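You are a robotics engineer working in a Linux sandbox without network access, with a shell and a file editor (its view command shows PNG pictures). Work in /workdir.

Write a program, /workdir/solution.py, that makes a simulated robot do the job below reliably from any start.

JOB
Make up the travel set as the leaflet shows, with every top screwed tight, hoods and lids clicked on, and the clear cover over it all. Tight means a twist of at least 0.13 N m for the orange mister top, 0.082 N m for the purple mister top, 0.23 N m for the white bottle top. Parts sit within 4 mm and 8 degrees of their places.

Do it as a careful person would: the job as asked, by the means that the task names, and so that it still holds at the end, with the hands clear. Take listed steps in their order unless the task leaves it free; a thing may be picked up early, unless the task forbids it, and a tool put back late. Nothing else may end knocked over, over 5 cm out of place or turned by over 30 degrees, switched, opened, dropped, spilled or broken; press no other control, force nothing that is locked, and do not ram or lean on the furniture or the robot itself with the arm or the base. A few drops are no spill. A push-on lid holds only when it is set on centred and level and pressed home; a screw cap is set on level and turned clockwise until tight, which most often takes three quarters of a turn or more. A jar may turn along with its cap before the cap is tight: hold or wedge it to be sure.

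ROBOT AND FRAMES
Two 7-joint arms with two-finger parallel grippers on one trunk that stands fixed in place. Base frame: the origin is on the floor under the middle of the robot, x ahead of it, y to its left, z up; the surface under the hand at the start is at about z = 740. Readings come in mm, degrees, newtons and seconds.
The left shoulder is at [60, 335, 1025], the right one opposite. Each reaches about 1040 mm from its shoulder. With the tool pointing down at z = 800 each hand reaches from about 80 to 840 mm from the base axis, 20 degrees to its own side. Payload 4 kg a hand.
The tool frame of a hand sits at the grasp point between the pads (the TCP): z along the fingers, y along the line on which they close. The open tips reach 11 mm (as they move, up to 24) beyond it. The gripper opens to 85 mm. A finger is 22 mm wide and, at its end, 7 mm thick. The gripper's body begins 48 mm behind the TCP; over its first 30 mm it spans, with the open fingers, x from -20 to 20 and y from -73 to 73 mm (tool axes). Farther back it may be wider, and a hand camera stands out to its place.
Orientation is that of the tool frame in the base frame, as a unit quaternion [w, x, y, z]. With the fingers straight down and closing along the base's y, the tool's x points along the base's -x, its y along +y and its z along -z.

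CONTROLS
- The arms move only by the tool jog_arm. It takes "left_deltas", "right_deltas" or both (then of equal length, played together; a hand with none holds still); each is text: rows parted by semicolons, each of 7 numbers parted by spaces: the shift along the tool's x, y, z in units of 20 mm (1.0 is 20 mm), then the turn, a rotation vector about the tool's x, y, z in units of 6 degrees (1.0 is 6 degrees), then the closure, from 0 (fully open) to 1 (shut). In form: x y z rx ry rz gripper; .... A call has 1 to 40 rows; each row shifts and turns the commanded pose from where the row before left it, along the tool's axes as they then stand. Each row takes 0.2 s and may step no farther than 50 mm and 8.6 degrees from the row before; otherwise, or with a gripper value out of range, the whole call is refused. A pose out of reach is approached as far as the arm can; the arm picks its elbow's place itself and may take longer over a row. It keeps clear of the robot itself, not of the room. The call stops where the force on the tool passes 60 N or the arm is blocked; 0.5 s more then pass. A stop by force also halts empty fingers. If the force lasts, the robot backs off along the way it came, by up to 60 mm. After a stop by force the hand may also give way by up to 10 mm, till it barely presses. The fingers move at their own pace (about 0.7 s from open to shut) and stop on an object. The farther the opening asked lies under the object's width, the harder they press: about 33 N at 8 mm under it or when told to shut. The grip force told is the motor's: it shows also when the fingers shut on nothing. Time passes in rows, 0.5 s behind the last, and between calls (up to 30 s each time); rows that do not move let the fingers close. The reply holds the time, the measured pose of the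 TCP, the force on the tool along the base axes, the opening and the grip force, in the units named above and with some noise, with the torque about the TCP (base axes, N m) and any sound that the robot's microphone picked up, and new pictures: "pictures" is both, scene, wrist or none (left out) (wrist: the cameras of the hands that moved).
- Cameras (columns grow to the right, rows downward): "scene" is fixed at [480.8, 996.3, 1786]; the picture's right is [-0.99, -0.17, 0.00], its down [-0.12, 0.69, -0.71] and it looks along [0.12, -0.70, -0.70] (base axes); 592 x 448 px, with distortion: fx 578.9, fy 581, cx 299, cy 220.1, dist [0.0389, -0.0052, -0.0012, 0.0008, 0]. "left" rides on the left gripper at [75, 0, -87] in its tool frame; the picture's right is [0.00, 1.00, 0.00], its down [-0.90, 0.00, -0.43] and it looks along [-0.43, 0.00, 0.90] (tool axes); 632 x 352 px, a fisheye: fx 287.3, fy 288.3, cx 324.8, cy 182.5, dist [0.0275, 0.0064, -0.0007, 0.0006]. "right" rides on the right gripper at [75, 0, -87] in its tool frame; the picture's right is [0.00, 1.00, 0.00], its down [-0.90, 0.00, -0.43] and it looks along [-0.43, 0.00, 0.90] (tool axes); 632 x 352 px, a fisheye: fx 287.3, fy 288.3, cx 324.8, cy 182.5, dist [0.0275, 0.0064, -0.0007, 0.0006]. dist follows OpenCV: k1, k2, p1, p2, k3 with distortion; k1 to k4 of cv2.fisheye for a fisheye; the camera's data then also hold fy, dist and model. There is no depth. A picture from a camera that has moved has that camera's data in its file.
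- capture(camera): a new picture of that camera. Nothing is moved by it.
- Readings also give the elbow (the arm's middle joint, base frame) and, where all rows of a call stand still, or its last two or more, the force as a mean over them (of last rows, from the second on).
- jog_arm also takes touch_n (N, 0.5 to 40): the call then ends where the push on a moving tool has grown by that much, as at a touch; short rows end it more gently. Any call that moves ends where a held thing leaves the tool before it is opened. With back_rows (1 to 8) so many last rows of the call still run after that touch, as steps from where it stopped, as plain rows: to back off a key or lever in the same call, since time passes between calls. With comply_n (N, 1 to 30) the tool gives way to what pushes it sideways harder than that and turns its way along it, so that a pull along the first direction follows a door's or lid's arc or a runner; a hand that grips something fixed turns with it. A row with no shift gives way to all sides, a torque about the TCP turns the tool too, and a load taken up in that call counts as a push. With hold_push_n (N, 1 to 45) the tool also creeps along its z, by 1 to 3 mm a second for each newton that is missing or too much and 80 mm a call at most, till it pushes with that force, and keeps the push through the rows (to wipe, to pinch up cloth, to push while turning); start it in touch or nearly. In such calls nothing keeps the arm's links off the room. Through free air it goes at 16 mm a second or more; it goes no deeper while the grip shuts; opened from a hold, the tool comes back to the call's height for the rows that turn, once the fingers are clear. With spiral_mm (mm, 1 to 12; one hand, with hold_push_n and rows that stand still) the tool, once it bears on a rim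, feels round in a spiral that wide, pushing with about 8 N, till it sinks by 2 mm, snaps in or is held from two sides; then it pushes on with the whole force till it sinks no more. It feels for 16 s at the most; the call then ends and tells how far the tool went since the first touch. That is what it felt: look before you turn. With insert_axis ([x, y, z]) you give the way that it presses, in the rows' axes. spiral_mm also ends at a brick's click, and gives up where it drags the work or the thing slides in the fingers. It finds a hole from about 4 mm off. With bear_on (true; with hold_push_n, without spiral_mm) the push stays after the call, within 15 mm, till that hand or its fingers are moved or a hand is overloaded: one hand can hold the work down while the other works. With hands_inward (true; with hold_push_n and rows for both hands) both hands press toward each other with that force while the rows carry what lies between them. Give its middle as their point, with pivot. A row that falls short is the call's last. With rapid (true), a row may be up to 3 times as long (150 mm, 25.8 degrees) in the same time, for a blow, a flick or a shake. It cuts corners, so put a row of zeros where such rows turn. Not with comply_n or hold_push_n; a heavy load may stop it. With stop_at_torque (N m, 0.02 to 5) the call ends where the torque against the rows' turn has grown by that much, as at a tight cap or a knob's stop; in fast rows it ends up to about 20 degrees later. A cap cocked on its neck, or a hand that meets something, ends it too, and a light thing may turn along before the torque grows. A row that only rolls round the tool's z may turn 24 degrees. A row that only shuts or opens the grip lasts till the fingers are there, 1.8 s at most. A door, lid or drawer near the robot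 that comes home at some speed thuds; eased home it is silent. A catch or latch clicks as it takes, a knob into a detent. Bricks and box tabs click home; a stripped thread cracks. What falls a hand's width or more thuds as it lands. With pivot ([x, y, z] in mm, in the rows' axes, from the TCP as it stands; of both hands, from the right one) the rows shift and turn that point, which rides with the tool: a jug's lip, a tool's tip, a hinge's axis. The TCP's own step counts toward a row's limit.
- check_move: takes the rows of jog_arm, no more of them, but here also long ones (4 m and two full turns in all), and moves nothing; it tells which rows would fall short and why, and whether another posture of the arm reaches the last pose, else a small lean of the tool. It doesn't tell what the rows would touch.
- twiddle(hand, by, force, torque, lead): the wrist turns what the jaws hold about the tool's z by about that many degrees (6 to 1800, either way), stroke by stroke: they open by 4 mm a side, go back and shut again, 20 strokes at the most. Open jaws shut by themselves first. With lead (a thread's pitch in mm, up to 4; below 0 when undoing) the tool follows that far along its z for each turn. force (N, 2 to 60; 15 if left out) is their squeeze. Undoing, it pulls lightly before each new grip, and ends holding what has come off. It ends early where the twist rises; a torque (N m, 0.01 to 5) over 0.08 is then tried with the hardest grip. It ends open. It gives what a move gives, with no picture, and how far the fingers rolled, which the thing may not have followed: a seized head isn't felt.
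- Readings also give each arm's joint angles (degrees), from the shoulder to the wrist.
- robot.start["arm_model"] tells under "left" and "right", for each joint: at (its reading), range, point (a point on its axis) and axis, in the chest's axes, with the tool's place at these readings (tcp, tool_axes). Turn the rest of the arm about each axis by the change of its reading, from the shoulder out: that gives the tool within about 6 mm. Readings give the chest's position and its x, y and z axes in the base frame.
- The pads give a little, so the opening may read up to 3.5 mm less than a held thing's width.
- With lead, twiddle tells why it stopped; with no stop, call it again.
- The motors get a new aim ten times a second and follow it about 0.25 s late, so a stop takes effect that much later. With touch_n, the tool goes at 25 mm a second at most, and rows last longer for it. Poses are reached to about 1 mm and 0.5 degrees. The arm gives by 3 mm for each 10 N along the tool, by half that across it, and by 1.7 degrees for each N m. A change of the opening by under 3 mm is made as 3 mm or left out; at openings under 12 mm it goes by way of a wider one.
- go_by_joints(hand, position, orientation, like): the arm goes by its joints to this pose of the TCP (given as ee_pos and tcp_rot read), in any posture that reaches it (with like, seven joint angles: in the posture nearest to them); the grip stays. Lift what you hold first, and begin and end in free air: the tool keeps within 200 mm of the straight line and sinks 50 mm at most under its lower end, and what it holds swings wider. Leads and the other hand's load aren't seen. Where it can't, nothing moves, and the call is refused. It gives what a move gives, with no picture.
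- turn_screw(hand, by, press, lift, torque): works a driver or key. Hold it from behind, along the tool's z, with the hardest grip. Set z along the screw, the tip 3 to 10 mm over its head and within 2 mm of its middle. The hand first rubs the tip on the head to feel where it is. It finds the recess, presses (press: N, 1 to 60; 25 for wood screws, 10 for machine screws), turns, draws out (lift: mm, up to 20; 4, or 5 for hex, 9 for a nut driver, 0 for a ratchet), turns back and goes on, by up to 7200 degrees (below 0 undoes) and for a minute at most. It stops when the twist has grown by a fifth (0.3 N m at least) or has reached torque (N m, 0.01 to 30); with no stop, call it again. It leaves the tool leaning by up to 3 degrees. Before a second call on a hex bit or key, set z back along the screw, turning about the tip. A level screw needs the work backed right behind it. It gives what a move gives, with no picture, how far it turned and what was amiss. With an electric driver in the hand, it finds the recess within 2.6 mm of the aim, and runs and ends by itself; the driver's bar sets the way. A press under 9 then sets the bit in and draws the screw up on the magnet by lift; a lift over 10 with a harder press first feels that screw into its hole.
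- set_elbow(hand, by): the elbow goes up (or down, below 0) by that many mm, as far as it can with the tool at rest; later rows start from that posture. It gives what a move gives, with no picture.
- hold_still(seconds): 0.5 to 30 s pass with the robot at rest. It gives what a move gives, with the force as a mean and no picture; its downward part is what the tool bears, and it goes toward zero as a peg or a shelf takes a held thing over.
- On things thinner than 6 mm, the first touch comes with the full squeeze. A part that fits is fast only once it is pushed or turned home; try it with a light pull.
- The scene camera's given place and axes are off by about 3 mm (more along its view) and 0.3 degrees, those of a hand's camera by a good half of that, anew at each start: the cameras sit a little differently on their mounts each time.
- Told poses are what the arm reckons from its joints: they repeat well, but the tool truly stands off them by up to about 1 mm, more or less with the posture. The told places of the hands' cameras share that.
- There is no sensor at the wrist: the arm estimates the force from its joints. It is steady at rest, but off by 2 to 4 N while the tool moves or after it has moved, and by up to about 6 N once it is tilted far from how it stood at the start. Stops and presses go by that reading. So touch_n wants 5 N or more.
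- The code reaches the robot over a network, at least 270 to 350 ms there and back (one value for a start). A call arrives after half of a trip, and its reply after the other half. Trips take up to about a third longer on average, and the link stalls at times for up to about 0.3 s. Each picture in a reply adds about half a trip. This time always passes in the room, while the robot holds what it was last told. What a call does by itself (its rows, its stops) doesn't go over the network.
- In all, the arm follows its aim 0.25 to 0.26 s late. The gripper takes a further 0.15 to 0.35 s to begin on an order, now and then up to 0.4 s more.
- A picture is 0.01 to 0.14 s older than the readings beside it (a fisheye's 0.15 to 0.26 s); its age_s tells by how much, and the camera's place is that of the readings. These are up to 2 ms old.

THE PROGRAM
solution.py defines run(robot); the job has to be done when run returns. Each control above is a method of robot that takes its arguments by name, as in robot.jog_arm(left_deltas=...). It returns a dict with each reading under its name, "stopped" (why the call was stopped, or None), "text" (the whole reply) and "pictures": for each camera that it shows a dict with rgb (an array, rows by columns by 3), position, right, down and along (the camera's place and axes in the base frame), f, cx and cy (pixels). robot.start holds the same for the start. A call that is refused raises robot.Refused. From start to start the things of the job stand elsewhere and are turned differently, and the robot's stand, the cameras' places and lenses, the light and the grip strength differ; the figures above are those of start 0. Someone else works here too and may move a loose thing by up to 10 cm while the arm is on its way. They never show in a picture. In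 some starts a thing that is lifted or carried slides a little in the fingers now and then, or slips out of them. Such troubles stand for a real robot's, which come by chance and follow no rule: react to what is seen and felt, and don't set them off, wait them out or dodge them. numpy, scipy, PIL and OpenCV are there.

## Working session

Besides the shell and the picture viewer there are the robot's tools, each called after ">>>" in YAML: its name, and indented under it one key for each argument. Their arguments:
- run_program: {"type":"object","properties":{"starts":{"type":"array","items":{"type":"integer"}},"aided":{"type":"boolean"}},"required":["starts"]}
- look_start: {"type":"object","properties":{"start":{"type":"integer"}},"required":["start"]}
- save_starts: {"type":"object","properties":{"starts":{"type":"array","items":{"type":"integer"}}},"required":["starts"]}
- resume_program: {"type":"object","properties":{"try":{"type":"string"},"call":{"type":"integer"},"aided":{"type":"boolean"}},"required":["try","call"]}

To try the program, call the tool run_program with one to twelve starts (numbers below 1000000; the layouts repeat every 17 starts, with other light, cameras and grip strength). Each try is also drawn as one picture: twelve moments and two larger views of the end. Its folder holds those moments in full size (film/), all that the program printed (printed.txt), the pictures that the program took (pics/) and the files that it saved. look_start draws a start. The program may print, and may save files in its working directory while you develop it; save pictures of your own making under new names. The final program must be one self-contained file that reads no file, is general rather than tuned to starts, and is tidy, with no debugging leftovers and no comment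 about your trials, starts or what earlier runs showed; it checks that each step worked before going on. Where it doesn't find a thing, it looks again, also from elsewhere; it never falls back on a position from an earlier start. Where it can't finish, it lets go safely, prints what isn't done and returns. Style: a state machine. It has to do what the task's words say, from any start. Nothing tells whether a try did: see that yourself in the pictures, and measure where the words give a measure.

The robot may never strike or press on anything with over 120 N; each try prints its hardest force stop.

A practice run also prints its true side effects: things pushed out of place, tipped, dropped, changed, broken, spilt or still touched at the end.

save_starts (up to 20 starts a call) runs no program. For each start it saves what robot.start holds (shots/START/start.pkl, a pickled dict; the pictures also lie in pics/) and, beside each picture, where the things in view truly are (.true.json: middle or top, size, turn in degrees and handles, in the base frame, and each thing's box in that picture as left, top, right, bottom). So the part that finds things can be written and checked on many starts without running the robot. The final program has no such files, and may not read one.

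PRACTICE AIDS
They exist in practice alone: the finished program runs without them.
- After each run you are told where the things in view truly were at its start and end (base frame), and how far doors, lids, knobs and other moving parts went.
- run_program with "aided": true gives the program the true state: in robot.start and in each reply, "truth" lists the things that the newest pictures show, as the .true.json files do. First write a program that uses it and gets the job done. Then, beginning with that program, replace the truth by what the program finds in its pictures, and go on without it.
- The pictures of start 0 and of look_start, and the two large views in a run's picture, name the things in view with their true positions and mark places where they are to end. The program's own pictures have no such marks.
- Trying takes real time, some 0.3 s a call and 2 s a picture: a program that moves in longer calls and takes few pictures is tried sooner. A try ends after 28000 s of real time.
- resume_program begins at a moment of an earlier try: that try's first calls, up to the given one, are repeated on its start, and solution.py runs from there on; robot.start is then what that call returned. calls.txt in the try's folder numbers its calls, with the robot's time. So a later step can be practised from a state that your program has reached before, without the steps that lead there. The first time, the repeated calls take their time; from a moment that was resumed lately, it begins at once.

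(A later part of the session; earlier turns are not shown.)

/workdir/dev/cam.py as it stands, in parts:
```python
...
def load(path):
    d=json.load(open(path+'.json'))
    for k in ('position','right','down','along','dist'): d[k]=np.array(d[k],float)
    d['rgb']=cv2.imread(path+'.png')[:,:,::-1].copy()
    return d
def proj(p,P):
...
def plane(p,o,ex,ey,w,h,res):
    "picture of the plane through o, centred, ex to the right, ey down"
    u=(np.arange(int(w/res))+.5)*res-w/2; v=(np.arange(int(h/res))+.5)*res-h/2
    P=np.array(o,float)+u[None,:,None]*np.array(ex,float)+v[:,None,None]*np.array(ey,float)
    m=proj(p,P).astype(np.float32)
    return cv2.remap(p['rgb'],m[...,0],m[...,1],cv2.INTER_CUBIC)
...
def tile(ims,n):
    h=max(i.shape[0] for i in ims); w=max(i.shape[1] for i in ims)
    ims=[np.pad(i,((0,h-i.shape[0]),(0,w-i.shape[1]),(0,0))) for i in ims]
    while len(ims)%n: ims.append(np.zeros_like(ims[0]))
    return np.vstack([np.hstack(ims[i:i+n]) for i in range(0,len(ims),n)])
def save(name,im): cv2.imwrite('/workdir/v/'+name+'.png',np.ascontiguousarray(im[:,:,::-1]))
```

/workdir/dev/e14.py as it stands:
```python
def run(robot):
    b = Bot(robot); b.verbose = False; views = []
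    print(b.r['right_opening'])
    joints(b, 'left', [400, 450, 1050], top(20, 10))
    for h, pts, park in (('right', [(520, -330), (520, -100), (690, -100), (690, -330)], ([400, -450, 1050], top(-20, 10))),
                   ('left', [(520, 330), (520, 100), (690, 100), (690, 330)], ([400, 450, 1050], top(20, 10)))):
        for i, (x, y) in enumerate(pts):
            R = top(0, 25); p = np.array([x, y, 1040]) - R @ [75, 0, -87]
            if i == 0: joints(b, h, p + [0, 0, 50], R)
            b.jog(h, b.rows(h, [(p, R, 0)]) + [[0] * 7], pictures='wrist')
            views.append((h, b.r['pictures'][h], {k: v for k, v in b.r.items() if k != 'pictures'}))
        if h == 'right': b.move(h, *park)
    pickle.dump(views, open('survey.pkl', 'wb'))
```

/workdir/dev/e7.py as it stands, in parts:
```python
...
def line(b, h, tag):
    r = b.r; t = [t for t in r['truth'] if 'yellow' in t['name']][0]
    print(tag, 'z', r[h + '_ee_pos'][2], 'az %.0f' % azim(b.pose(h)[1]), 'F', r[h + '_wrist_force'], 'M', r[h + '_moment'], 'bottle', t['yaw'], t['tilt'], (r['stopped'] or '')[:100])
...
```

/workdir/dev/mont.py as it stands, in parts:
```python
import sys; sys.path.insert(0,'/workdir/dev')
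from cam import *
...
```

View /workdir/v/a.png

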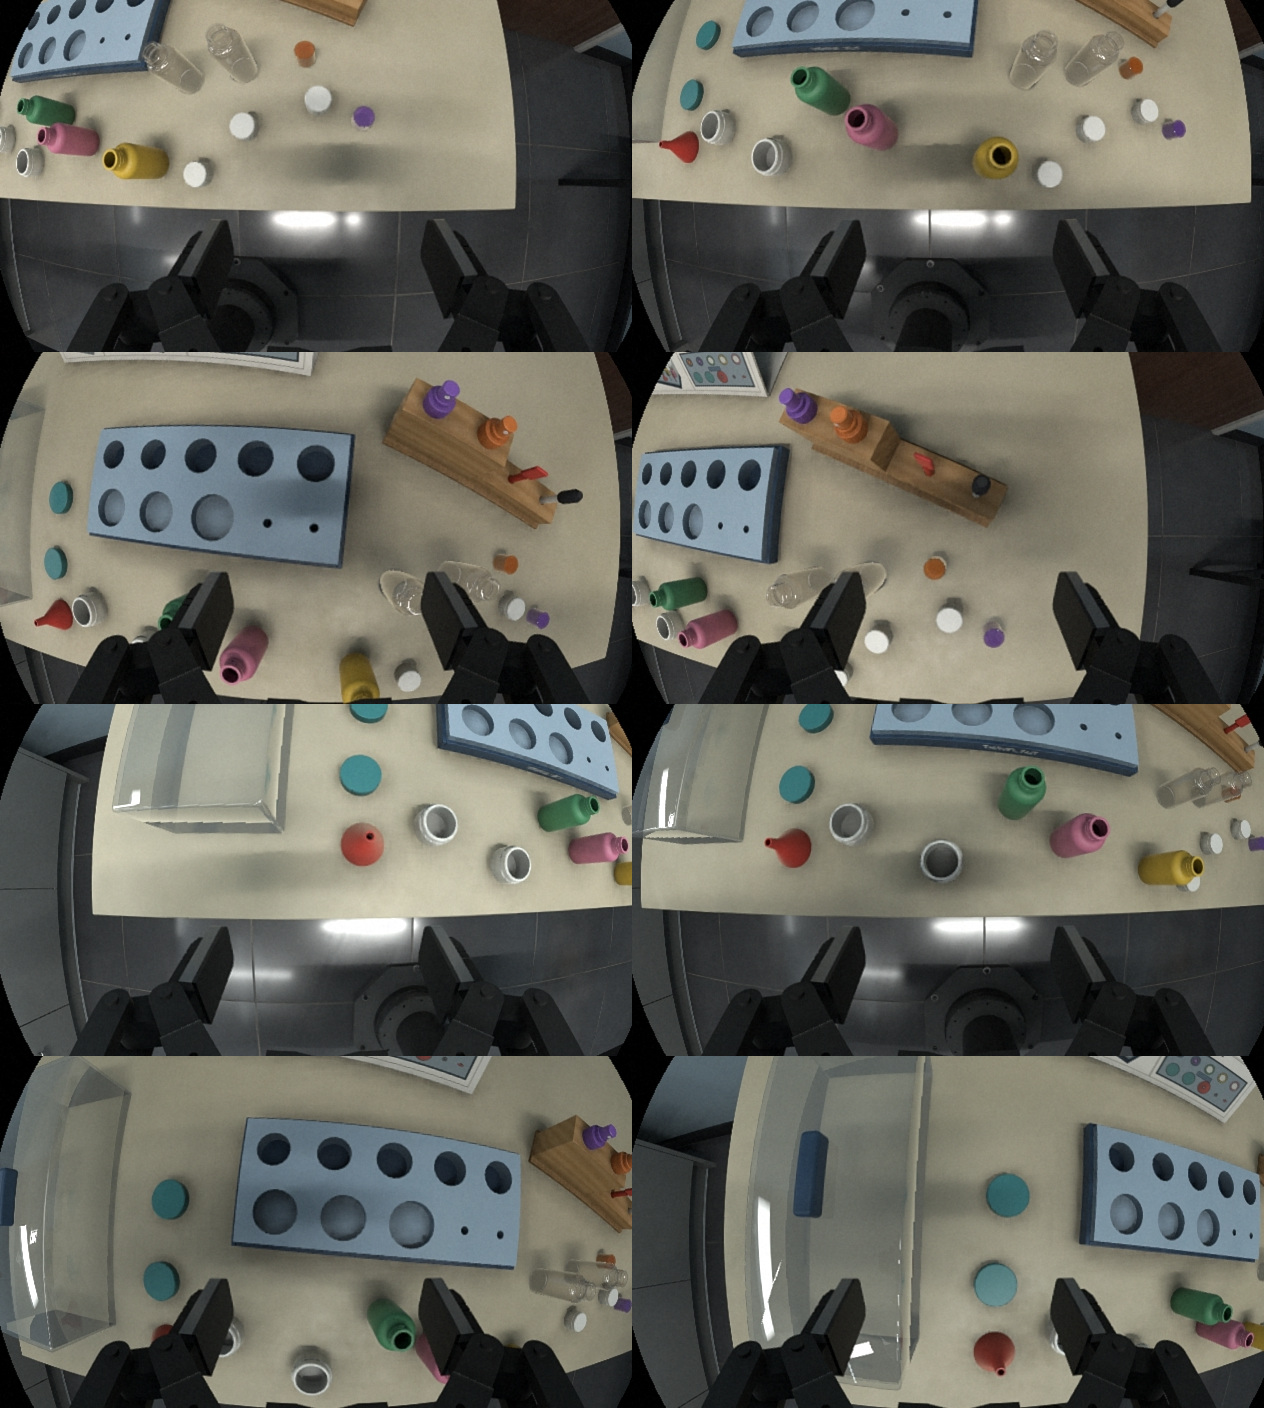

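```bash
cd /workdir; sed -i 's/\[(520, -330), (520, -100), (690, -100), (690, -330)\]/[(560, -330), (560, -100), (730, -100), (730, -330)]/; s/\[(520, 330), (520, 100), (690, 100), (690, 330)\]/[(560, 370), (560, 120), (730, 120), (730, 370)]/; s/; print.*//' dev/e14.py; sed -i "s/; print('joints'.*$//" dev/base.py; sed -i "/print(b.r\['right_opening'\])/d" dev/e14.py; cat dev/base.py dev/e14.py > solution.py; grep -n "560" solution.py
```

```text
165:    for h, pts, park in (('right', [(560, -330), (560, -100), (730, -100), (730, -330)], ([400, -450, 1050], top(-20, 10))),
166:                   ('left', [(560, 370), (560, 120), (730, 120), (730, 370)], ([400, 450, 1050], top(20, 10)))):
```

>>> run_program:
  starts: [9,10,11,12,13,14,15,16]
  aided: true

```text
start 9: the program ran to its end; ended at 43 s after 12 calls; force stops 0; side effects: none; picture: runs/025_start9/film.png
truly, at the start (base frame, mm): travel case middle [668.0, 26.0, 755.0], turned -91.0 degrees; mister bottle middle [646.0, -170.0, 785.0], turned -99.0 degrees; mister bottle middle [616.0, -245.0, 785.0], turned -86.0 degrees; green squeeze bottle middle [558.0, 48.0, 783.0], turned -82.0 degrees; yellow squeeze bottle middle [532.0, -99.0, 783.0], turned -85.0 degrees; pink squeeze bottle middle [559.0, -31.0, 783.0], turned -91.0 degrees; cream pot middle [550.0, 185.0, 755.0], turned -72.0 degrees; cream pot middle [539.0, 109.0, 755.0], turned -99.0 degrees; travel funnel middle [565.0, 286.0, 767.0], turned -87.0 degrees; dropper middle [764.0, -387.0, 788.0], turned -80.0 degrees; cream spatula middle [756.0, -337.0, 785.0], turned -80.0 degrees; case cover middle [777.0, 405.0, 806.0], turned 8.0 degrees; orange mister top middle [745.0, -273.0, 803.0], turned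 -80.0 degrees; orange mister hood middle [661.0, -281.0, 752.0], turned -84.0 degrees; purple mister top middle [735.0, -219.0, 803.0], turned -80.0 degrees; purple mister hood middle [645.0, -357.0, 752.0], turned -89.0 degrees
truly, at the end (base frame, mm): travel case middle [668.0, 26.0, 755.0], turned -91.0 degrees; mister bottle middle [646.0, -170.0, 785.0], turned -99.0 degrees; mister bottle middle [616.0, -245.0, 785.0], turned -86.0 degrees; green squeeze bottle middle [558.0, 48.0, 783.0], turned -82.0 degrees; yellow squeeze bottle middle [532.0, -99.0, 783.0], turned -85.0 degrees; pink squeeze bottle middle [559.0, -31.0, 783.0], turned -91.0 degrees; cream pot middle [550.0, 185.0, 755.0], turned -72.0 degrees; cream pot middle [539.0, 109.0, 755.0], turned -99.0 degrees; travel funnel middle [565.0, 286.0, 767.0], turned -87.0 degrees; dropper middle [764.0, -387.0, 788.0], turned -80.0 degrees; cream spatula middle [756.0, -337.0, 785.0], turned -80.0 degrees; case cover middle [777.0, 405.0, 806.0], turned 8.0 degrees; orange mister top middle [745.0, -273.0, 803.0], turned -80.0 degrees; orange mister hood middle [661.0, -281.0, 752.0], turned -84.0 degrees; purple mister top middle [735.0, -219.0, 803.0], turned -80.0 degrees; purple mister hood middle [645.0, -357.0, 752.0], turned -89.0 degrees

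start 10: the program ran to its end; ended at 44 s after 12 calls; force stops 0; side effects: none; picture: runs/025_start10/film.png
truly, at the start (base frame, mm): travel case middle [708.0, 54.0, 755.0], turned -77.0 degrees; mister bottle middle [626.0, -175.0, 785.0], turned -73.0 degrees; mister bottle middle [632.0, -254.0, 785.0], turned -110.0 degrees; green squeeze bottle middle [530.0, 40.0, 783.0], turned -91.0 degrees; yellow squeeze bottle middle [537.0, -133.0, 783.0], turned -80.0 degrees; pink squeeze bottle middle [562.0, -36.0, 783.0], turned -100.0 degrees; cream pot middle [538.0, 190.0, 755.0], turned -87.0 degrees; cream pot middle [560.0, 112.0, 755.0], turned -85.0 degrees; travel funnel middle [583.0, 296.0, 767.0], turned -92.0 degrees; dropper middle [832.0, -332.0, 788.0], turned -59.0 degrees; cream spatula middle [806.0, -289.0, 785.0], turned -59.0 degrees; case cover middle [701.0, 440.0, 806.0], turned 2.0 degrees; orange mister top middle [773.0, -234.0, 803.0], turned -59.0 degrees; orange mister hood middle [607.0, -306.0, 752.0], turned -115.0 degrees; purple mister top middle [745.0, -186.0, 803.0], turned -59.0 degrees; purple mister hood middle [609.0, -348.0, 752.0], turned -91.0 degrees
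truly, at the end (base frame, mm): travel case middle [708.0, 54.0, 755.0], turned -77.0 degrees; mister bottle middle [626.0, -175.0, 785.0], turned -73.0 degrees; mister bottle middle [632.0, -254.0, 785.0], turned -110.0 degrees; green squeeze bottle middle [530.0, 40.0, 783.0], turned -91.0 degrees; yellow squeeze bottle middle [537.0, -133.0, 783.0], turned -80.0 degrees; pink squeeze bottle middle [562.0, -36.0, 783.0], turned -100.0 degrees; cream pot middle [538.0, 190.0, 755.0], turned -87.0 degrees; cream pot middle [560.0, 112.0, 755.0], turned -85.0 degrees; travel funnel middle [583.0, 296.0, 767.0], turned -92.0 degrees; dropper middle [832.0, -332.0, 788.0], turned -59.0 degrees; cream spatula middle [806.0, -289.0, 785.0], turned -59.0 degrees; case cover middle [701.0, 440.0, 806.0], turned 2.0 degrees; orange mister top middle [773.0, -234.0, 803.0], turned -59.0 degrees; orange mister hood middle [607.0, -306.0, 752.0], turned -115.0 degrees; purple mister top middle [745.0, -186.0, 803.0], turned -59.0 degrees; purple mister hood middle [609.0, -348.0, 752.0], turned -91.0 degrees

start 11: the program ran to its end; ended at 43 s after 12 calls; force stops 0; side effects: none; picture: runs/025_start11/film.png
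truly, at the start (base frame, mm): travel case middle [730.0, 60.0, 755.0], turned -92.0 degrees; mister bottle middle [676.0, -160.0, 785.0], turned -80.0 degrees; mister bottle middle [684.0, -258.0, 785.0], turned -89.0 degrees; green squeeze bottle middle [612.0, 65.0, 783.0], turned -89.0 degrees; yellow squeeze bottle middle [566.0, -129.0, 783.0], turned -84.0 degrees; pink squeeze bottle middle [610.0, -36.0, 783.0], turned -120.0 degrees; cream pot middle [556.0, 213.0, 755.0], turned -97.0 degrees; cream pot middle [576.0, 137.0, 755.0], turned -104.0 degrees; travel funnel middle [550.0, 279.0, 767.0], turned -83.0 degrees; dropper middle [743.0, -348.0, 788.0], turned -95.0 degrees; cream spatula middle [747.0, -298.0, 785.0], turned -95.0 degrees; case cover middle [741.0, 446.0, 806.0], turned -6.0 degrees; orange mister top middle [753.0, -233.0, 803.0], turned -95.0 degrees; orange mister hood middle [555.0, -205.0, 752.0], turned -110.0 degrees; purple mister top middle [757.0, -179.0, 803.0], turned -95.0 degrees; purple mister hood middle [683.0, -395.0, 752.0], turned -54.0 degrees
truly, at the end (base frame, mm): travel case middle [730.0, 60.0, 755.0], turned -92.0 degrees; mister bottle middle [676.0, -160.0, 785.0], turned -80.0 degrees; mister bottle middle [684.0, -258.0, 785.0], turned -89.0 degrees; green squeeze bottle middle [612.0, 65.0, 783.0], turned -89.0 degrees; yellow squeeze bottle middle [566.0, -129.0, 783.0], turned -84.0 degrees; pink squeeze bottle middle [610.0, -36.0, 783.0], turned -120.0 degrees; cream pot middle [556.0, 213.0, 755.0], turned -97.0 degrees; cream pot middle [576.0, 137.0, 755.0], turned -104.0 degrees; travel funnel middle [550.0, 279.0, 767.0], turned -83.0 degrees; dropper middle [743.0, -348.0, 788.0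], turned -95.0 degrees; cream spatula middle [747.0, -298.0, 785.0], turned -95.0 degrees; case cover middle [741.0, 446.0, 806.0], turned -6.0 degrees; orange mister top middle [753.0, -233.0, 803.0], turned -95.0 degrees; orange mister hood middle [555.0, -205.0, 752.0], turned -110.0 degrees; purple mister top middle [757.0, -179.0, 803.0], turned -95.0 degrees; purple mister hood middle [683.0, -395.0, 752.0], turned -54.0 degrees

start 12: the program ran to its end; ended at 43 s after 12 calls; force stops 0; side effects: none; picture: runs/025_start12/film.png
truly, at the start (base frame, mm): travel case middle [722.0, 63.0, 755.0], turned -92.0 degrees; mister bottle middle [741.0, -138.0, 785.0], turned -103.0 degrees; mister bottle middle [606.0, -211.0, 785.0], turned -88.0 degrees; green squeeze bottle middle [612.0, 36.0, 783.0], turned -84.0 degrees; yellow squeeze bottle middle [542.0, -94.0, 783.0], turned -107.0 degrees; pink squeeze bottle middle [601.0, -49.0, 783.0], turned -102.0 degrees; cream pot middle [560.0, 212.0, 755.0], turned -102.0 degrees; cream pot middle [600.0, 125.0, 755.0], turned -58.0 degrees; travel funnel middle [531.0, 300.0, 767.0], turned -89.0 degrees; dropper middle [741.0, -383.0, 788.0], turned -106.0 degrees; cream spatula middle [755.0, -335.0, 785.0], turned -106.0 degrees; case cover middle [668.0, 426.0, 806.0], turned -6.0 degrees; orange mister top middle [773.0, -273.0, 803.0], turned -106.0 degrees; orange mister hood middle [678.0, -291.0, 752.0], turned -77.0 degrees; purple mister top middle [788.0, -220.0, 803.0], turned -106.0 degrees; purple mister hood middle [653.0, -337.0, 752.0], turned -117.0 degrees
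truly, at the end (base frame, mm): travel case middle [722.0, 63.0, 755.0], turned -92.0 degrees; mister bottle middle [741.0, -138.0, 785.0], turned -103.0 degrees; mister bottle middle [606.0, -211.0, 785.0], turned -88.0 degrees; green squeeze bottle middle [612.0, 36.0, 783.0], turned -84.0 degrees; yellow squeeze bottle middle [542.0, -94.0, 783.0], turned -107.0 degrees; pink squeeze bottle middle [601.0, -49.0, 783.0], turned -102.0 degrees; cream pot middle [560.0, 212.0, 755.0], turned -102.0 degrees; cream pot middle [600.0, 125.0, 755.0], turned -58.0 degrees; travel funnel middle [531.0, 300.0, 767.0], turned -89.0 degrees; dropper middle [741.0, -383.0, 788.0], turned -106.0 degrees; cream spatula middle [755.0, -335.0, 785.0], turned -106.0 degrees; case cover middle [668.0, 426.0, 806.0], turned -6.0 degrees; orange mister top middle [773.0, -273.0, 803.0], turned -106.0 degrees; orange mister hood middle [678.0, -291.0, 752.0], turned -77.0 degrees; purple mister top middle [788.0, -220.0, 803.0], turned -106.0 degrees; purple mister hood middle [653.0, -337.0, 752.0], turned -117.0 degrees

start 13: the program ran to its end; ended at 43 s after 12 calls; force stops 0; side effects: none; picture: runs/025_start13/film.png
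truly, at the start (base frame, mm): travel case middle [710.0, 42.0, 755.0], turned -75.0 degrees; mister bottle middle [642.0, -174.0, 785.0], turned -86.0 degrees; mister bottle middle [643.0, -240.0, 785.0], turned -93.0 degrees; green squeeze bottle middle [561.0, 42.0, 783.0], turned -89.0 degrees; yellow squeeze bottle middle [543.0, -118.0, 783.0], turned -118.0 degrees; pink squeeze bottle middle [563.0, -44.0, 783.0], turned -80.0 degrees; cream pot middle [544.0, 194.0, 755.0], turned -95.0 degrees; cream pot middle [528.0, 113.0, 755.0], turned -87.0 degrees; travel funnel middle [535.0, 274.0, 767.0], turned -75.0 degrees; dropper middle [773.0, -374.0, 788.0], turned -69.0 degrees; cream spatula middle [755.0, -328.0, 785.0], turned -69.0 degrees; case cover middle [742.0, 388.0, 806.0], turned 1.0 degrees; orange mister top middle [731.0, -267.0, 803.0], turned -69.0 degrees; orange mister hood middle [626.0, -296.0, 752.0], turned -97.0 degrees; purple mister top middle [712.0, -216.0, 803.0], turned -69.0 degrees; purple mister hood middle [562.0, -390.0, 752.0], turned -84.0 degrees
truly, at the end (base frame, mm): travel case middle [710.0, 42.0, 755.0], turned -75.0 degrees; mister bottle middle [642.0, -174.0, 785.0], turned -86.0 degrees; mister bottle middle [643.0, -240.0, 785.0], turned -93.0 degrees; green squeeze bottle middle [561.0, 42.0, 783.0], turned -89.0 degrees; yellow squeeze bottle middle [543.0, -118.0, 783.0], turned -118.0 degrees; pink squeeze bottle middle [563.0, -44.0, 783.0], turned -80.0 degrees; cream pot middle [544.0, 194.0, 755.0], turned -95.0 degrees; cream pot middle [528.0, 113.0, 755.0], turned -87.0 degrees; travel funnel middle [535.0, 274.0, 767.0], turned -75.0 degrees; dropper middle [773.0, -374.0, 788.0],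 turned -69.0 degrees; cream spatula middle [755.0, -328.0, 785.0], turned -69.0 degrees; case cover middle [742.0, 388.0, 806.0], turned 1.0 degrees; orange mister top middle [731.0, -267.0, 803.0], turned -69.0 degrees; orange mister hood middle [626.0, -296.0, 752.0], turned -97.0 degrees; purple mister top middle [712.0, -216.0, 803.0], turned -69.0 degrees; purple mister hood middle [562.0, -390.0, 752.0], turned -84.0 degrees

start 14: the program ran to its end; ended at 43 s after 12 calls; force stops 0; side effects: none; picture: runs/025_start14/film.png
truly, at the start (base frame, mm): travel case middle [681.0, 53.0, 755.0], turned -89.0 degrees; mister bottle middle [649.0, -171.0, 785.0], turned -71.0 degrees; mister bottle middle [723.0, -252.0, 785.0], turned -100.0 degrees; green squeeze bottle middle [565.0, 64.0, 783.0], turned -92.0 degrees; yellow squeeze bottle middle [522.0, -127.0, 783.0], turned -94.0 degrees; pink squeeze bottle middle [563.0, -8.0, 783.0], turned -78.0 degrees; cream pot middle [565.0, 208.0, 755.0], turned -96.0 degrees; cream pot middle [543.0, 127.0, 755.0], turned -95.0 degrees; travel funnel middle [549.0, 277.0, 767.0], turned -83.0 degrees; dropper middle [813.0, -360.0, 788.0], turned -104.0 degrees; cream spatula middle [825.0, -311.0, 785.0], turned -104.0 degrees; case cover middle [673.0, 409.0, 806.0], turned -4.0 degrees; orange mister top middle [842.0, -248.0, 803.0], turned -104.0 degrees; orange mister hood middle [607.0, -297.0, 752.0], turned -89.0 degrees; purple mister top middle [855.0, -195.0, 803.0], turned -104.0 degrees; purple mister hood middle [749.0, -395.0, 752.0], turned -64.0 degrees
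truly, at the end (base frame, mm): travel case middle [681.0, 53.0, 755.0], turned -89.0 degrees; mister bottle middle [649.0, -171.0, 785.0], turned -71.0 degrees; mister bottle middle [723.0, -252.0, 785.0], turned -100.0 degrees; green squeeze bottle middle [565.0, 64.0, 783.0], turned -92.0 degrees; yellow squeeze bottle middle [522.0, -127.0, 783.0], turned -94.0 degrees; pink squeeze bottle middle [563.0, -8.0, 783.0], turned -78.0 degrees; cream pot middle [565.0, 208.0, 755.0], turned -96.0 degrees; cream pot middle [543.0, 127.0, 755.0], turned -95.0 degrees; travel funnel middle [549.0, 277.0, 767.0], turned -83.0 degrees; dropper middle [813.0, -360.0, 788.0], turned -104.0 degrees; cream spatula middle [825.0, -311.0, 785.0], turned -104.0 degrees; case cover middle [673.0, 409.0, 806.0], turned -4.0 degrees; orange mister top middle [842.0, -248.0, 803.0], turned -104.0 degrees; orange mister hood middle [607.0, -297.0, 752.0], turned -89.0 degrees; purple mister top middle [855.0, -195.0, 803.0], turned -104.0 degrees; purple mister hood middle [749.0, -395.0, 752.0], turned -64.0 degrees

start 15: the program ran to its end; ended at 43 s after 12 calls; force stops 0; side effects: none; picture: runs/025_start15/film.png
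truly, at the start (base frame, mm): travel case middle [733.0, 24.0, 755.0], turned -91.0 degrees; mister bottle middle [621.0, -185.0, 785.0], turned -86.0 degrees; mister bottle middle [638.0, -258.0, 785.0], turned -89.0 degrees; green squeeze bottle middle [549.0, 34.0, 783.0], turned -94.0 degrees; yellow squeeze bottle middle [557.0, -133.0, 783.0], turned -55.0 degrees; pink squeeze bottle middle [620.0, 11.0, 783.0], turned -100.0 degrees; cream pot middle [598.0, 182.0, 755.0], turned -83.0 degrees; cream pot middle [610.0, 108.0, 755.0], turned -94.0 degrees; travel funnel middle [545.0, 265.0, 767.0], turned -128.0 degrees; dropper middle [712.0, -379.0, 788.0], turned -119.0 degrees; cream spatula middle [736.0, -335.0, 785.0], turned -119.0 degrees; case cover middle [713.0, 425.0, 806.0], turned 3.0 degrees; orange mister top middle [767.0, -278.0, 803.0], turned -119.0 degrees; orange mister hood middle [578.0, -293.0, 752.0], turned -89.0 degrees; purple mister top middle [793.0, -230.0, 803.0], turned -119.0 degrees; purple mister hood middle [560.0, -378.0, 752.0], turned -83.0 degrees
truly, at the end (base frame, mm): travel case middle [733.0, 24.0, 755.0], turned -91.0 degrees; mister bottle middle [621.0, -185.0, 785.0], turned -86.0 degrees; mister bottle middle [638.0, -258.0, 785.0], turned -89.0 degrees; green squeeze bottle middle [549.0, 34.0, 783.0], turned -94.0 degrees; yellow squeeze bottle middle [557.0, -133.0, 783.0], turned -55.0 degrees; pink squeeze bottle middle [620.0, 11.0, 783.0], turned -100.0 degrees; cream pot middle [598.0, 182.0, 755.0], turned -83.0 degrees; cream pot middle [610.0, 108.0, 755.0], turned -94.0 degrees; travel funnel middle [545.0, 265.0, 767.0], turned -128.0 degrees; dropper middle [712.0, -379.0, 788.0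], turned -119.0 degrees; cream spatula middle [736.0, -335.0, 785.0], turned -119.0 degrees; case cover middle [713.0, 425.0, 806.0], turned 3.0 degrees; orange mister top middle [767.0, -278.0, 803.0], turned -119.0 degrees; orange mister hood middle [578.0, -293.0, 752.0], turned -89.0 degrees; purple mister top middle [793.0, -230.0, 803.0], turned -119.0 degrees; purple mister hood middle [560.0, -378.0, 752.0], turned -83.0 degrees

start 16: the program ran to its end; ended at 43 s after 12 calls; force stops 0; side effects: none; picture: runs/025_start16/film.png
truly, at the start (base frame, mm): travel case middle [723.0, 38.0, 755.0], turned -86.0 degrees; mister bottle middle [659.0, -161.0, 785.0], turned -85.0 degrees; mister bottle middle [654.0, -216.0, 785.0], turned -80.0 degrees; green squeeze bottle middle [551.0, 42.0, 783.0], turned -109.0 degrees; yellow squeeze bottle middle [552.0, -118.0, 783.0], turned -111.0 degrees; pink squeeze bottle middle [526.0, -30.0, 783.0], turned -77.0 degrees; cream pot middle [548.0, 188.0, 755.0], turned -74.0 degrees; cream pot middle [557.0, 112.0, 755.0], turned -111.0 degrees; travel funnel middle [548.0, 297.0, 767.0], turned -77.0 degrees; dropper middle [806.0, -379.0, 788.0], turned -62.0 degrees; cream spatula middle [783.0, -335.0, 785.0], turned -62.0 degrees; case cover middle [698.0, 420.0, 806.0], turned 1.0 degrees; orange mister top middle [752.0, -277.0, 803.0], turned -62.0 degrees; orange mister hood middle [647.0, -272.0, 752.0], turned -108.0 degrees; purple mister top middle [726.0, -229.0, 803.0], turned -62.0 degrees; purple mister hood middle [646.0, -333.0, 752.0], turned -96.0 degrees
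truly, at the end (base frame, mm): travel case middle [723.0, 38.0, 755.0], turned -86.0 degrees; mister bottle middle [659.0, -161.0, 785.0], turned -85.0 degrees; mister bottle middle [654.0, -216.0, 785.0], turned -80.0 degrees; green squeeze bottle middle [551.0, 42.0, 783.0], turned -109.0 degrees; yellow squeeze bottle middle [552.0, -118.0, 783.0], turned -111.0 degrees; pink squeeze bottle middle [526.0, -30.0, 783.0], turned -77.0 degrees; cream pot middle [548.0, 188.0, 755.0], turned -74.0 degrees; cream pot middle [557.0, 112.0, 755.0], turned -111.0 degrees; travel funnel middle [548.0, 297.0, 767.0], turned -77.0 degrees; dropper middle [806.0, -379.0, 788.0], turned -62.0 degrees; cream spatula middle [783.0, -335.0, 785.0], turned -62.0 degrees; case cover middle [698.0, 420.0, 806.0], turned 1.0 degrees; orange mister top middle [752.0, -277.0, 803.0], turned -62.0 degrees; orange mister hood middle [647.0, -272.0, 752.0], turned -108.0 degrees; purple mister top middle [726.0, -229.0, 803.0], turned -62.0 degrees; purple mister hood middle [646.0, -333.0, 752.0], turned -96.0 degrees
```

```bash
cd /workdir; cat > /tmp/m.py <<'E'
import sys; sys.path.insert(0,'/workdir/dev')
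from cam import *
import glob
T={'mist':(632,-172),'yel':(536,-132),'pot':(543,115),'fun':(563,290),'drop':(725,-347),'spat':(746,-301),'otop':(773,-242),'ohood':(652,-306),'phood':(581,-367),'cap':(570,-244),'lid':(642,290)}
H={'mist':(740,100),'yel':(740,100),'pot':(740,40),'fun':(740,60),'drop':(760,80),'spat':(760,80),'otop':(805,60),'ohood':(740,35),'phood':(740,35),'cap':(740,35),'lid':(740,25)}
V={f.split('/')[-1][:-4]:pickle.load(open(f,'rb'))[0] for f in glob.glob('runs/004_start0/*.pkl')}
ims=[]
for k,(x,y) in T.items():
    z0,h=H[k]; c=np.array([x,y,z0+h/2.]); best=[]
    for n,p in V.items():
        d=c-p['position']; u=proj(p,c); el=np.degrees(np.arctan2(-d[2],np.hypot(*d[:2])))
        if 40<u[0]<590 and 30<u[1]<230 and el<60: best.append((np.linalg.norm(d)/np.cos(np.radians(el)),n,el))
    for _,n,el in sorted(best)[:2]:
        p=V[n]; d=c-p['position']; d[2]=0; d/=np.linalg.norm(d); ex=np.array([d[1],-d[0],0])
        S=max(h+25,60); im=plane(p,c,ex,(0,0,-1),S*.8,S,S/380); im=np.clip(im*1.25,0,255).astype(np.uint8)
        for z in range(z0-20,z0+h+30,10):
            r=int(190-(z-c[2])*380/S); cv2.line(im,(0,r),(12,r),(255,0,255),1); cv2.putText(im,str(z),(14,r+4),0,.35,(255,0,255),1)
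        cv2.putText(im,f'{k} {n} el{el:.0f}',(60,14),0,.5,(255,255,0),1); ims.append(im)
save('a',tile(ims,6))
E
python3 /tmp/m.py
```

```text
(no output)
```

View /workdir/v/a.png

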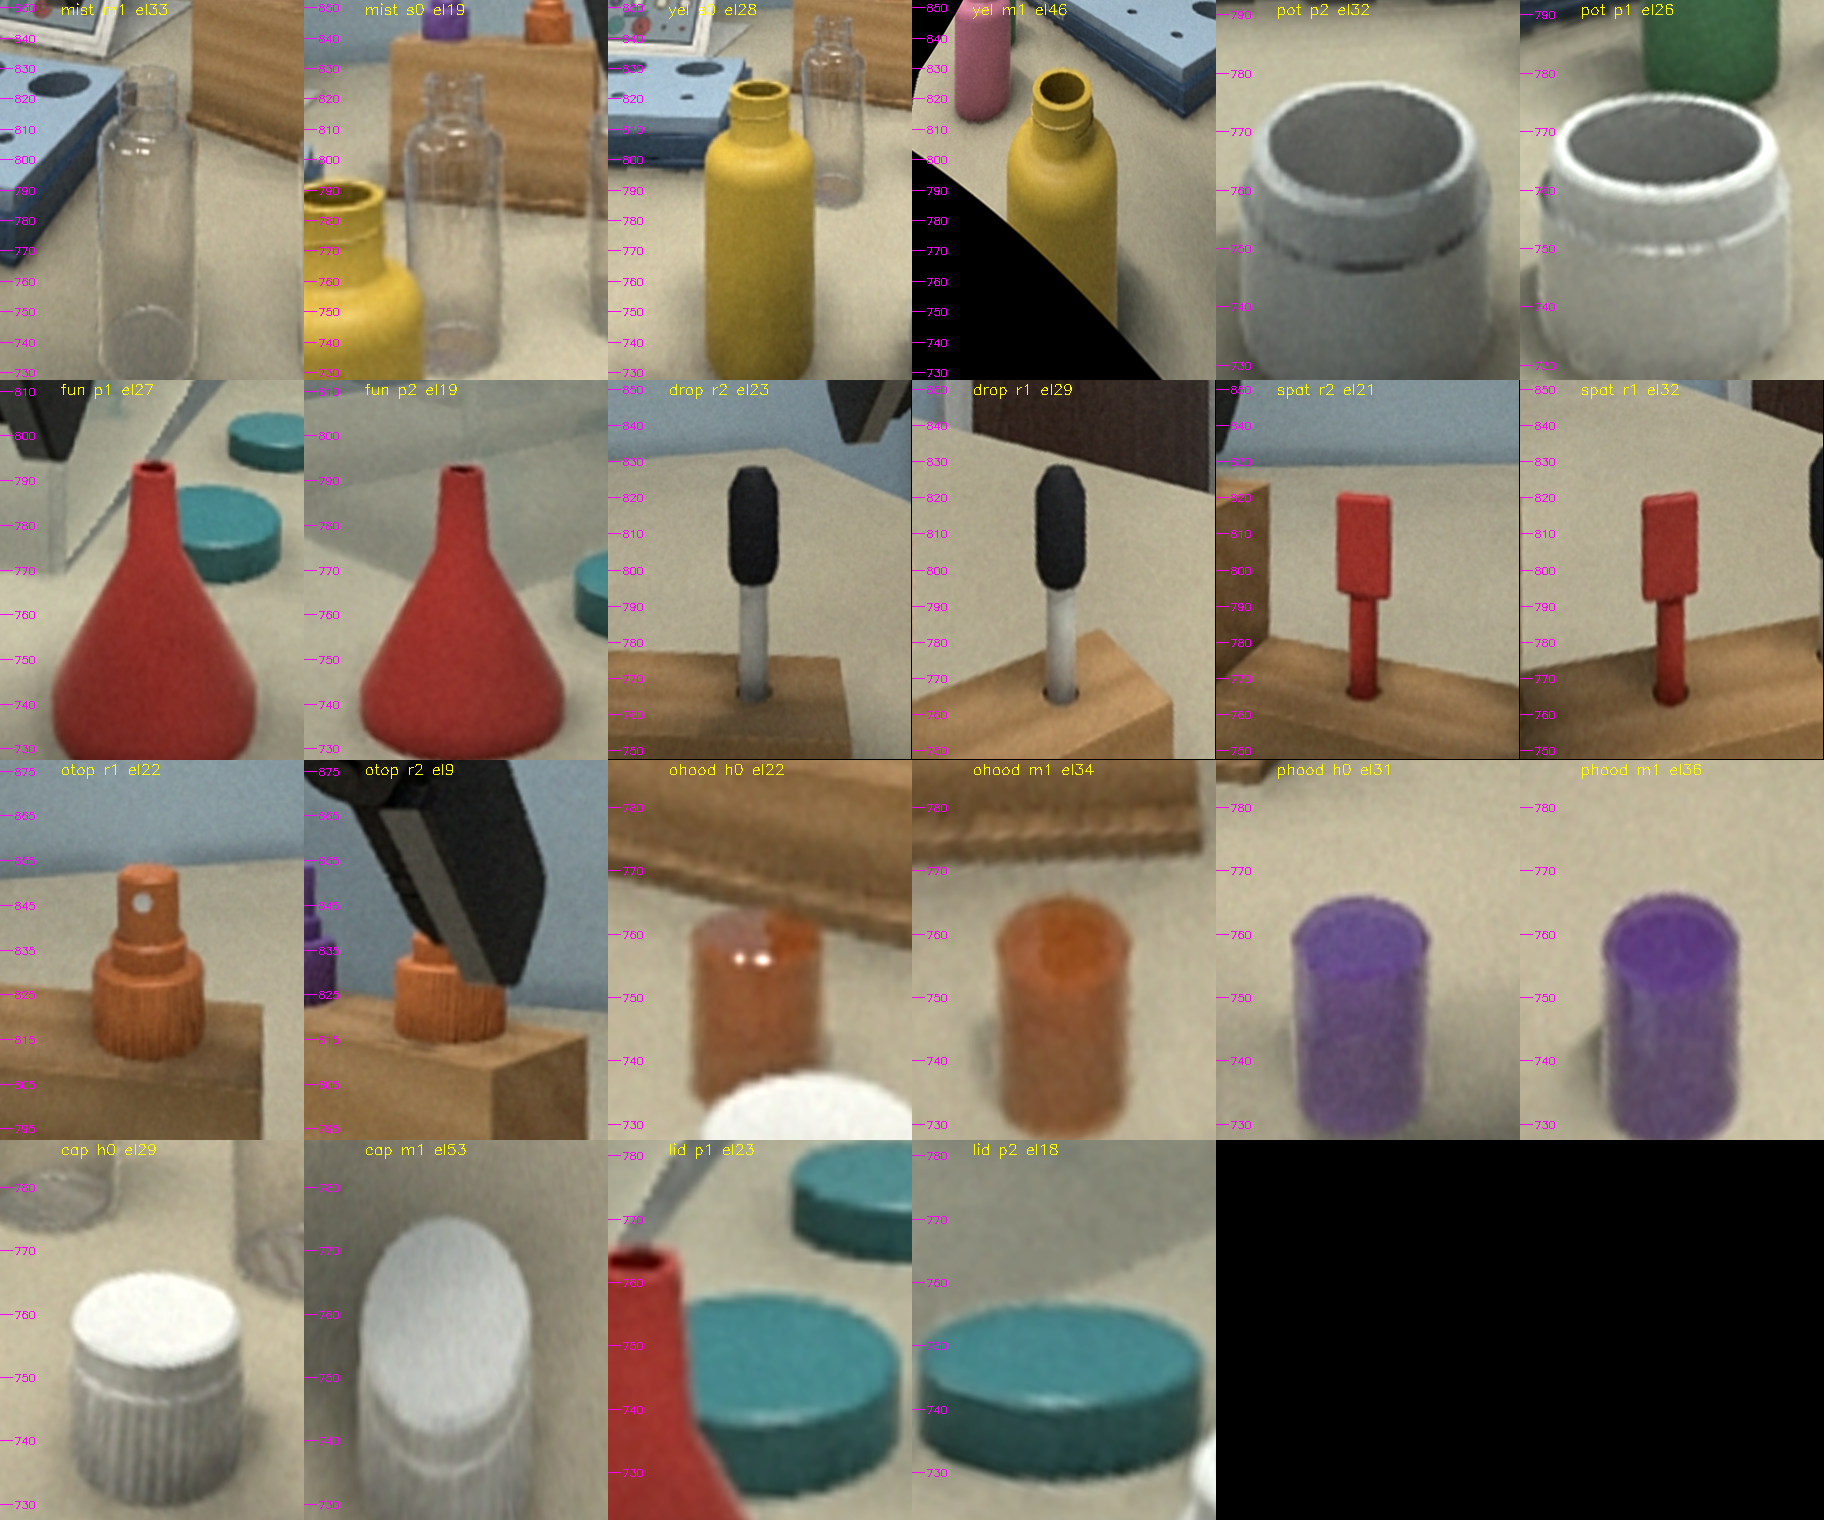

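```bash
cd /workdir; cat > dev/data.py <<'E'
import pickle, glob, json, numpy as np
def survey(s):
    V=pickle.load(open(sorted(glob.glob(f'/workdir/runs/02[345]_start{s}/survey.pkl'))[0],'rb'))
    T={}
    for h,p,r in V:
        for t in r.get('truth',[]): T[(t['name'],tuple(t['centre']))]=t
    return V,list(T.values())
E
cat > /tmp/m.py <<'E'
import sys; sys.path.insert(0,'/workdir/dev')
from cam import *; from data import *
from collections import defaultdict, Counter
S=defaultdict(list); C=Counter()
for s in range(17):
    V,T=survey(s); C.update(t['name'] for t in T)
    for h,p,r in V:
        im=cv2.GaussianBlur(p['rgb'].astype(np.float32),(0,0),1); L=np.log(im+6)
        g=np.stack(np.meshgrid(np.arange(520,850,10.),np.arange(-420,350,10.),[740.]),-1).reshape(-1,3); u=proj(p,g); ok=(u[:,0]>30)&(u[:,0]<600)&(u[:,1]>5)&(u[:,1]<215)
        t=np.median(L[u[ok,1].astype(int),u[ok,0].astype(int)],0); S['table'].append(t); 
        def add(n,P):
            u=proj(p,np.array(P,float))
            if 30<u[0]<600 and 5<u[1]<215: S[n].append(L[int(u[1]+.5),int(u[0]+.5)]-t)
        for x in T:
            c=np.array(x['centre']); n=x['name']; f,tp=x['foot_top_z']; a=np.radians(x['yaw']); e=np.array([np.cos(a),np.sin(a),0]); v=np.array([-e[1],e[0],0])
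            if 'mister top' in n: add(n,[*c[:2],832]); add('wood',np.array([*c[:2],818])+e*(-25 if 'orange' in n else 25))
            elif 'dropper' in n or 'spatula' in n: add(n,[*c[:2],815])
            elif 'travel case' in n:
                for k in (-100,0,100): add('plate',np.array([*c[:2],770])+e*k)
            elif 'cover' in n: add('handle',[*c[:2],868])
            else: add(n,[*c[:2],f+.6*(tp-f)])
print(C)
import matplotlib
for n,v in S.items():
    v=np.array(v); f=np.stack([v[:,0]-v[:,1],v[:,2]-v[:,1],v[:,1]],1)
    print('%-24s'%n,len(v),*[np.round(np.percentile(f[:,i],[10,50,90]),2) for i in range(3)])
E
sed -i '/import matplotlib/d' /tmp/m.py; python3 /tmp/m.py
```

```text
Counter({'mister bottle': 34, 'cream pot': 34, 'case cover': 19, 'travel case': 17, 'green squeeze bottle': 17, 'yellow squeeze bottle': 17, 'pink squeeze bottle': 17, 'travel funnel': 17, 'dropper': 17, 'cream spatula': 17, 'orange mister top': 17, 'orange mister hood': 17, 'purple mister top': 17, 'purple mister hood': 17, 'white bottle top': 1})
table                    136 [-0.09 -0.04  0.03] [-0.16 -0.12 -0.07] [4.7  4.88 5.07]
plate                    287 [-0.15 -0.12 -0.07] [0.18 0.2  0.22] [0.03 0.1  0.2 ]
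mister bottle            107 [0.02 0.05 0.08] [-0.03  0.    0.05] [-0.24 -0.09  0.07]
green squeeze bottle     64 [-0.52 -0.45 -0.37] [-0.21 -0.18 -0.13] [-0.57 -0.3  -0.13]
yellow squeeze bottle    49 [0.14 0.17 0.23] [-0.67 -0.6  -0.25] [-2.54 -0.05  0.15]
pink squeeze bottle      49 [0.43 0.48 0.52] [0.27 0.29 0.32] [-0.94 -0.5  -0.22]
orange mister hood       50 [0.31 0.48 0.55] [-0.5  -0.38 -0.13] [-0.61 -0.54 -0.41]
purple mister hood       41 [0.23 0.29 0.34] [0.58 0.66 0.75] [-0.85 -0.78 -0.68]
cream pot                103 [-0.02  0.02  0.08] [0.06 0.08 0.1 ] [-0.67 -0.43 -0.27]
travel funnel            50 [0.84 0.94 1.  ] [-0.05 -0.02  0.01] [-1.24 -1.04 -0.8 ]
dropper                  40 [-0.07 -0.03  0.02] [0.13 0.16 0.18] [-1.49 -1.35 -1.2 ]
cream spatula            35 [0.67 0.84 0.94] [-0.1  -0.06  0.01] [-1.   -0.87 -0.65]
orange mister top        35 [0.46 0.52 0.59] [-0.55 -0.47 -0.37] [-0.84 -0.62 -0.43]
wood                     82 [0.2  0.24 0.29] [-0.27 -0.25  0.34] [-0.46 -0.34 -0.24]
purple mister top        44 [0.29 0.33 0.36] [0.65 0.72 0.76] [-1.08 -0.81 -0.6 ]
handle                   16 [-0.28 -0.19 -0.02] [0.18 0.36 0.38] [-0.87 -0.75 -0.36]
white bottle top         3 [-0.02  0.    0.01] [0.1 0.1 0.1] [0.34 0.4  0.44]
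```

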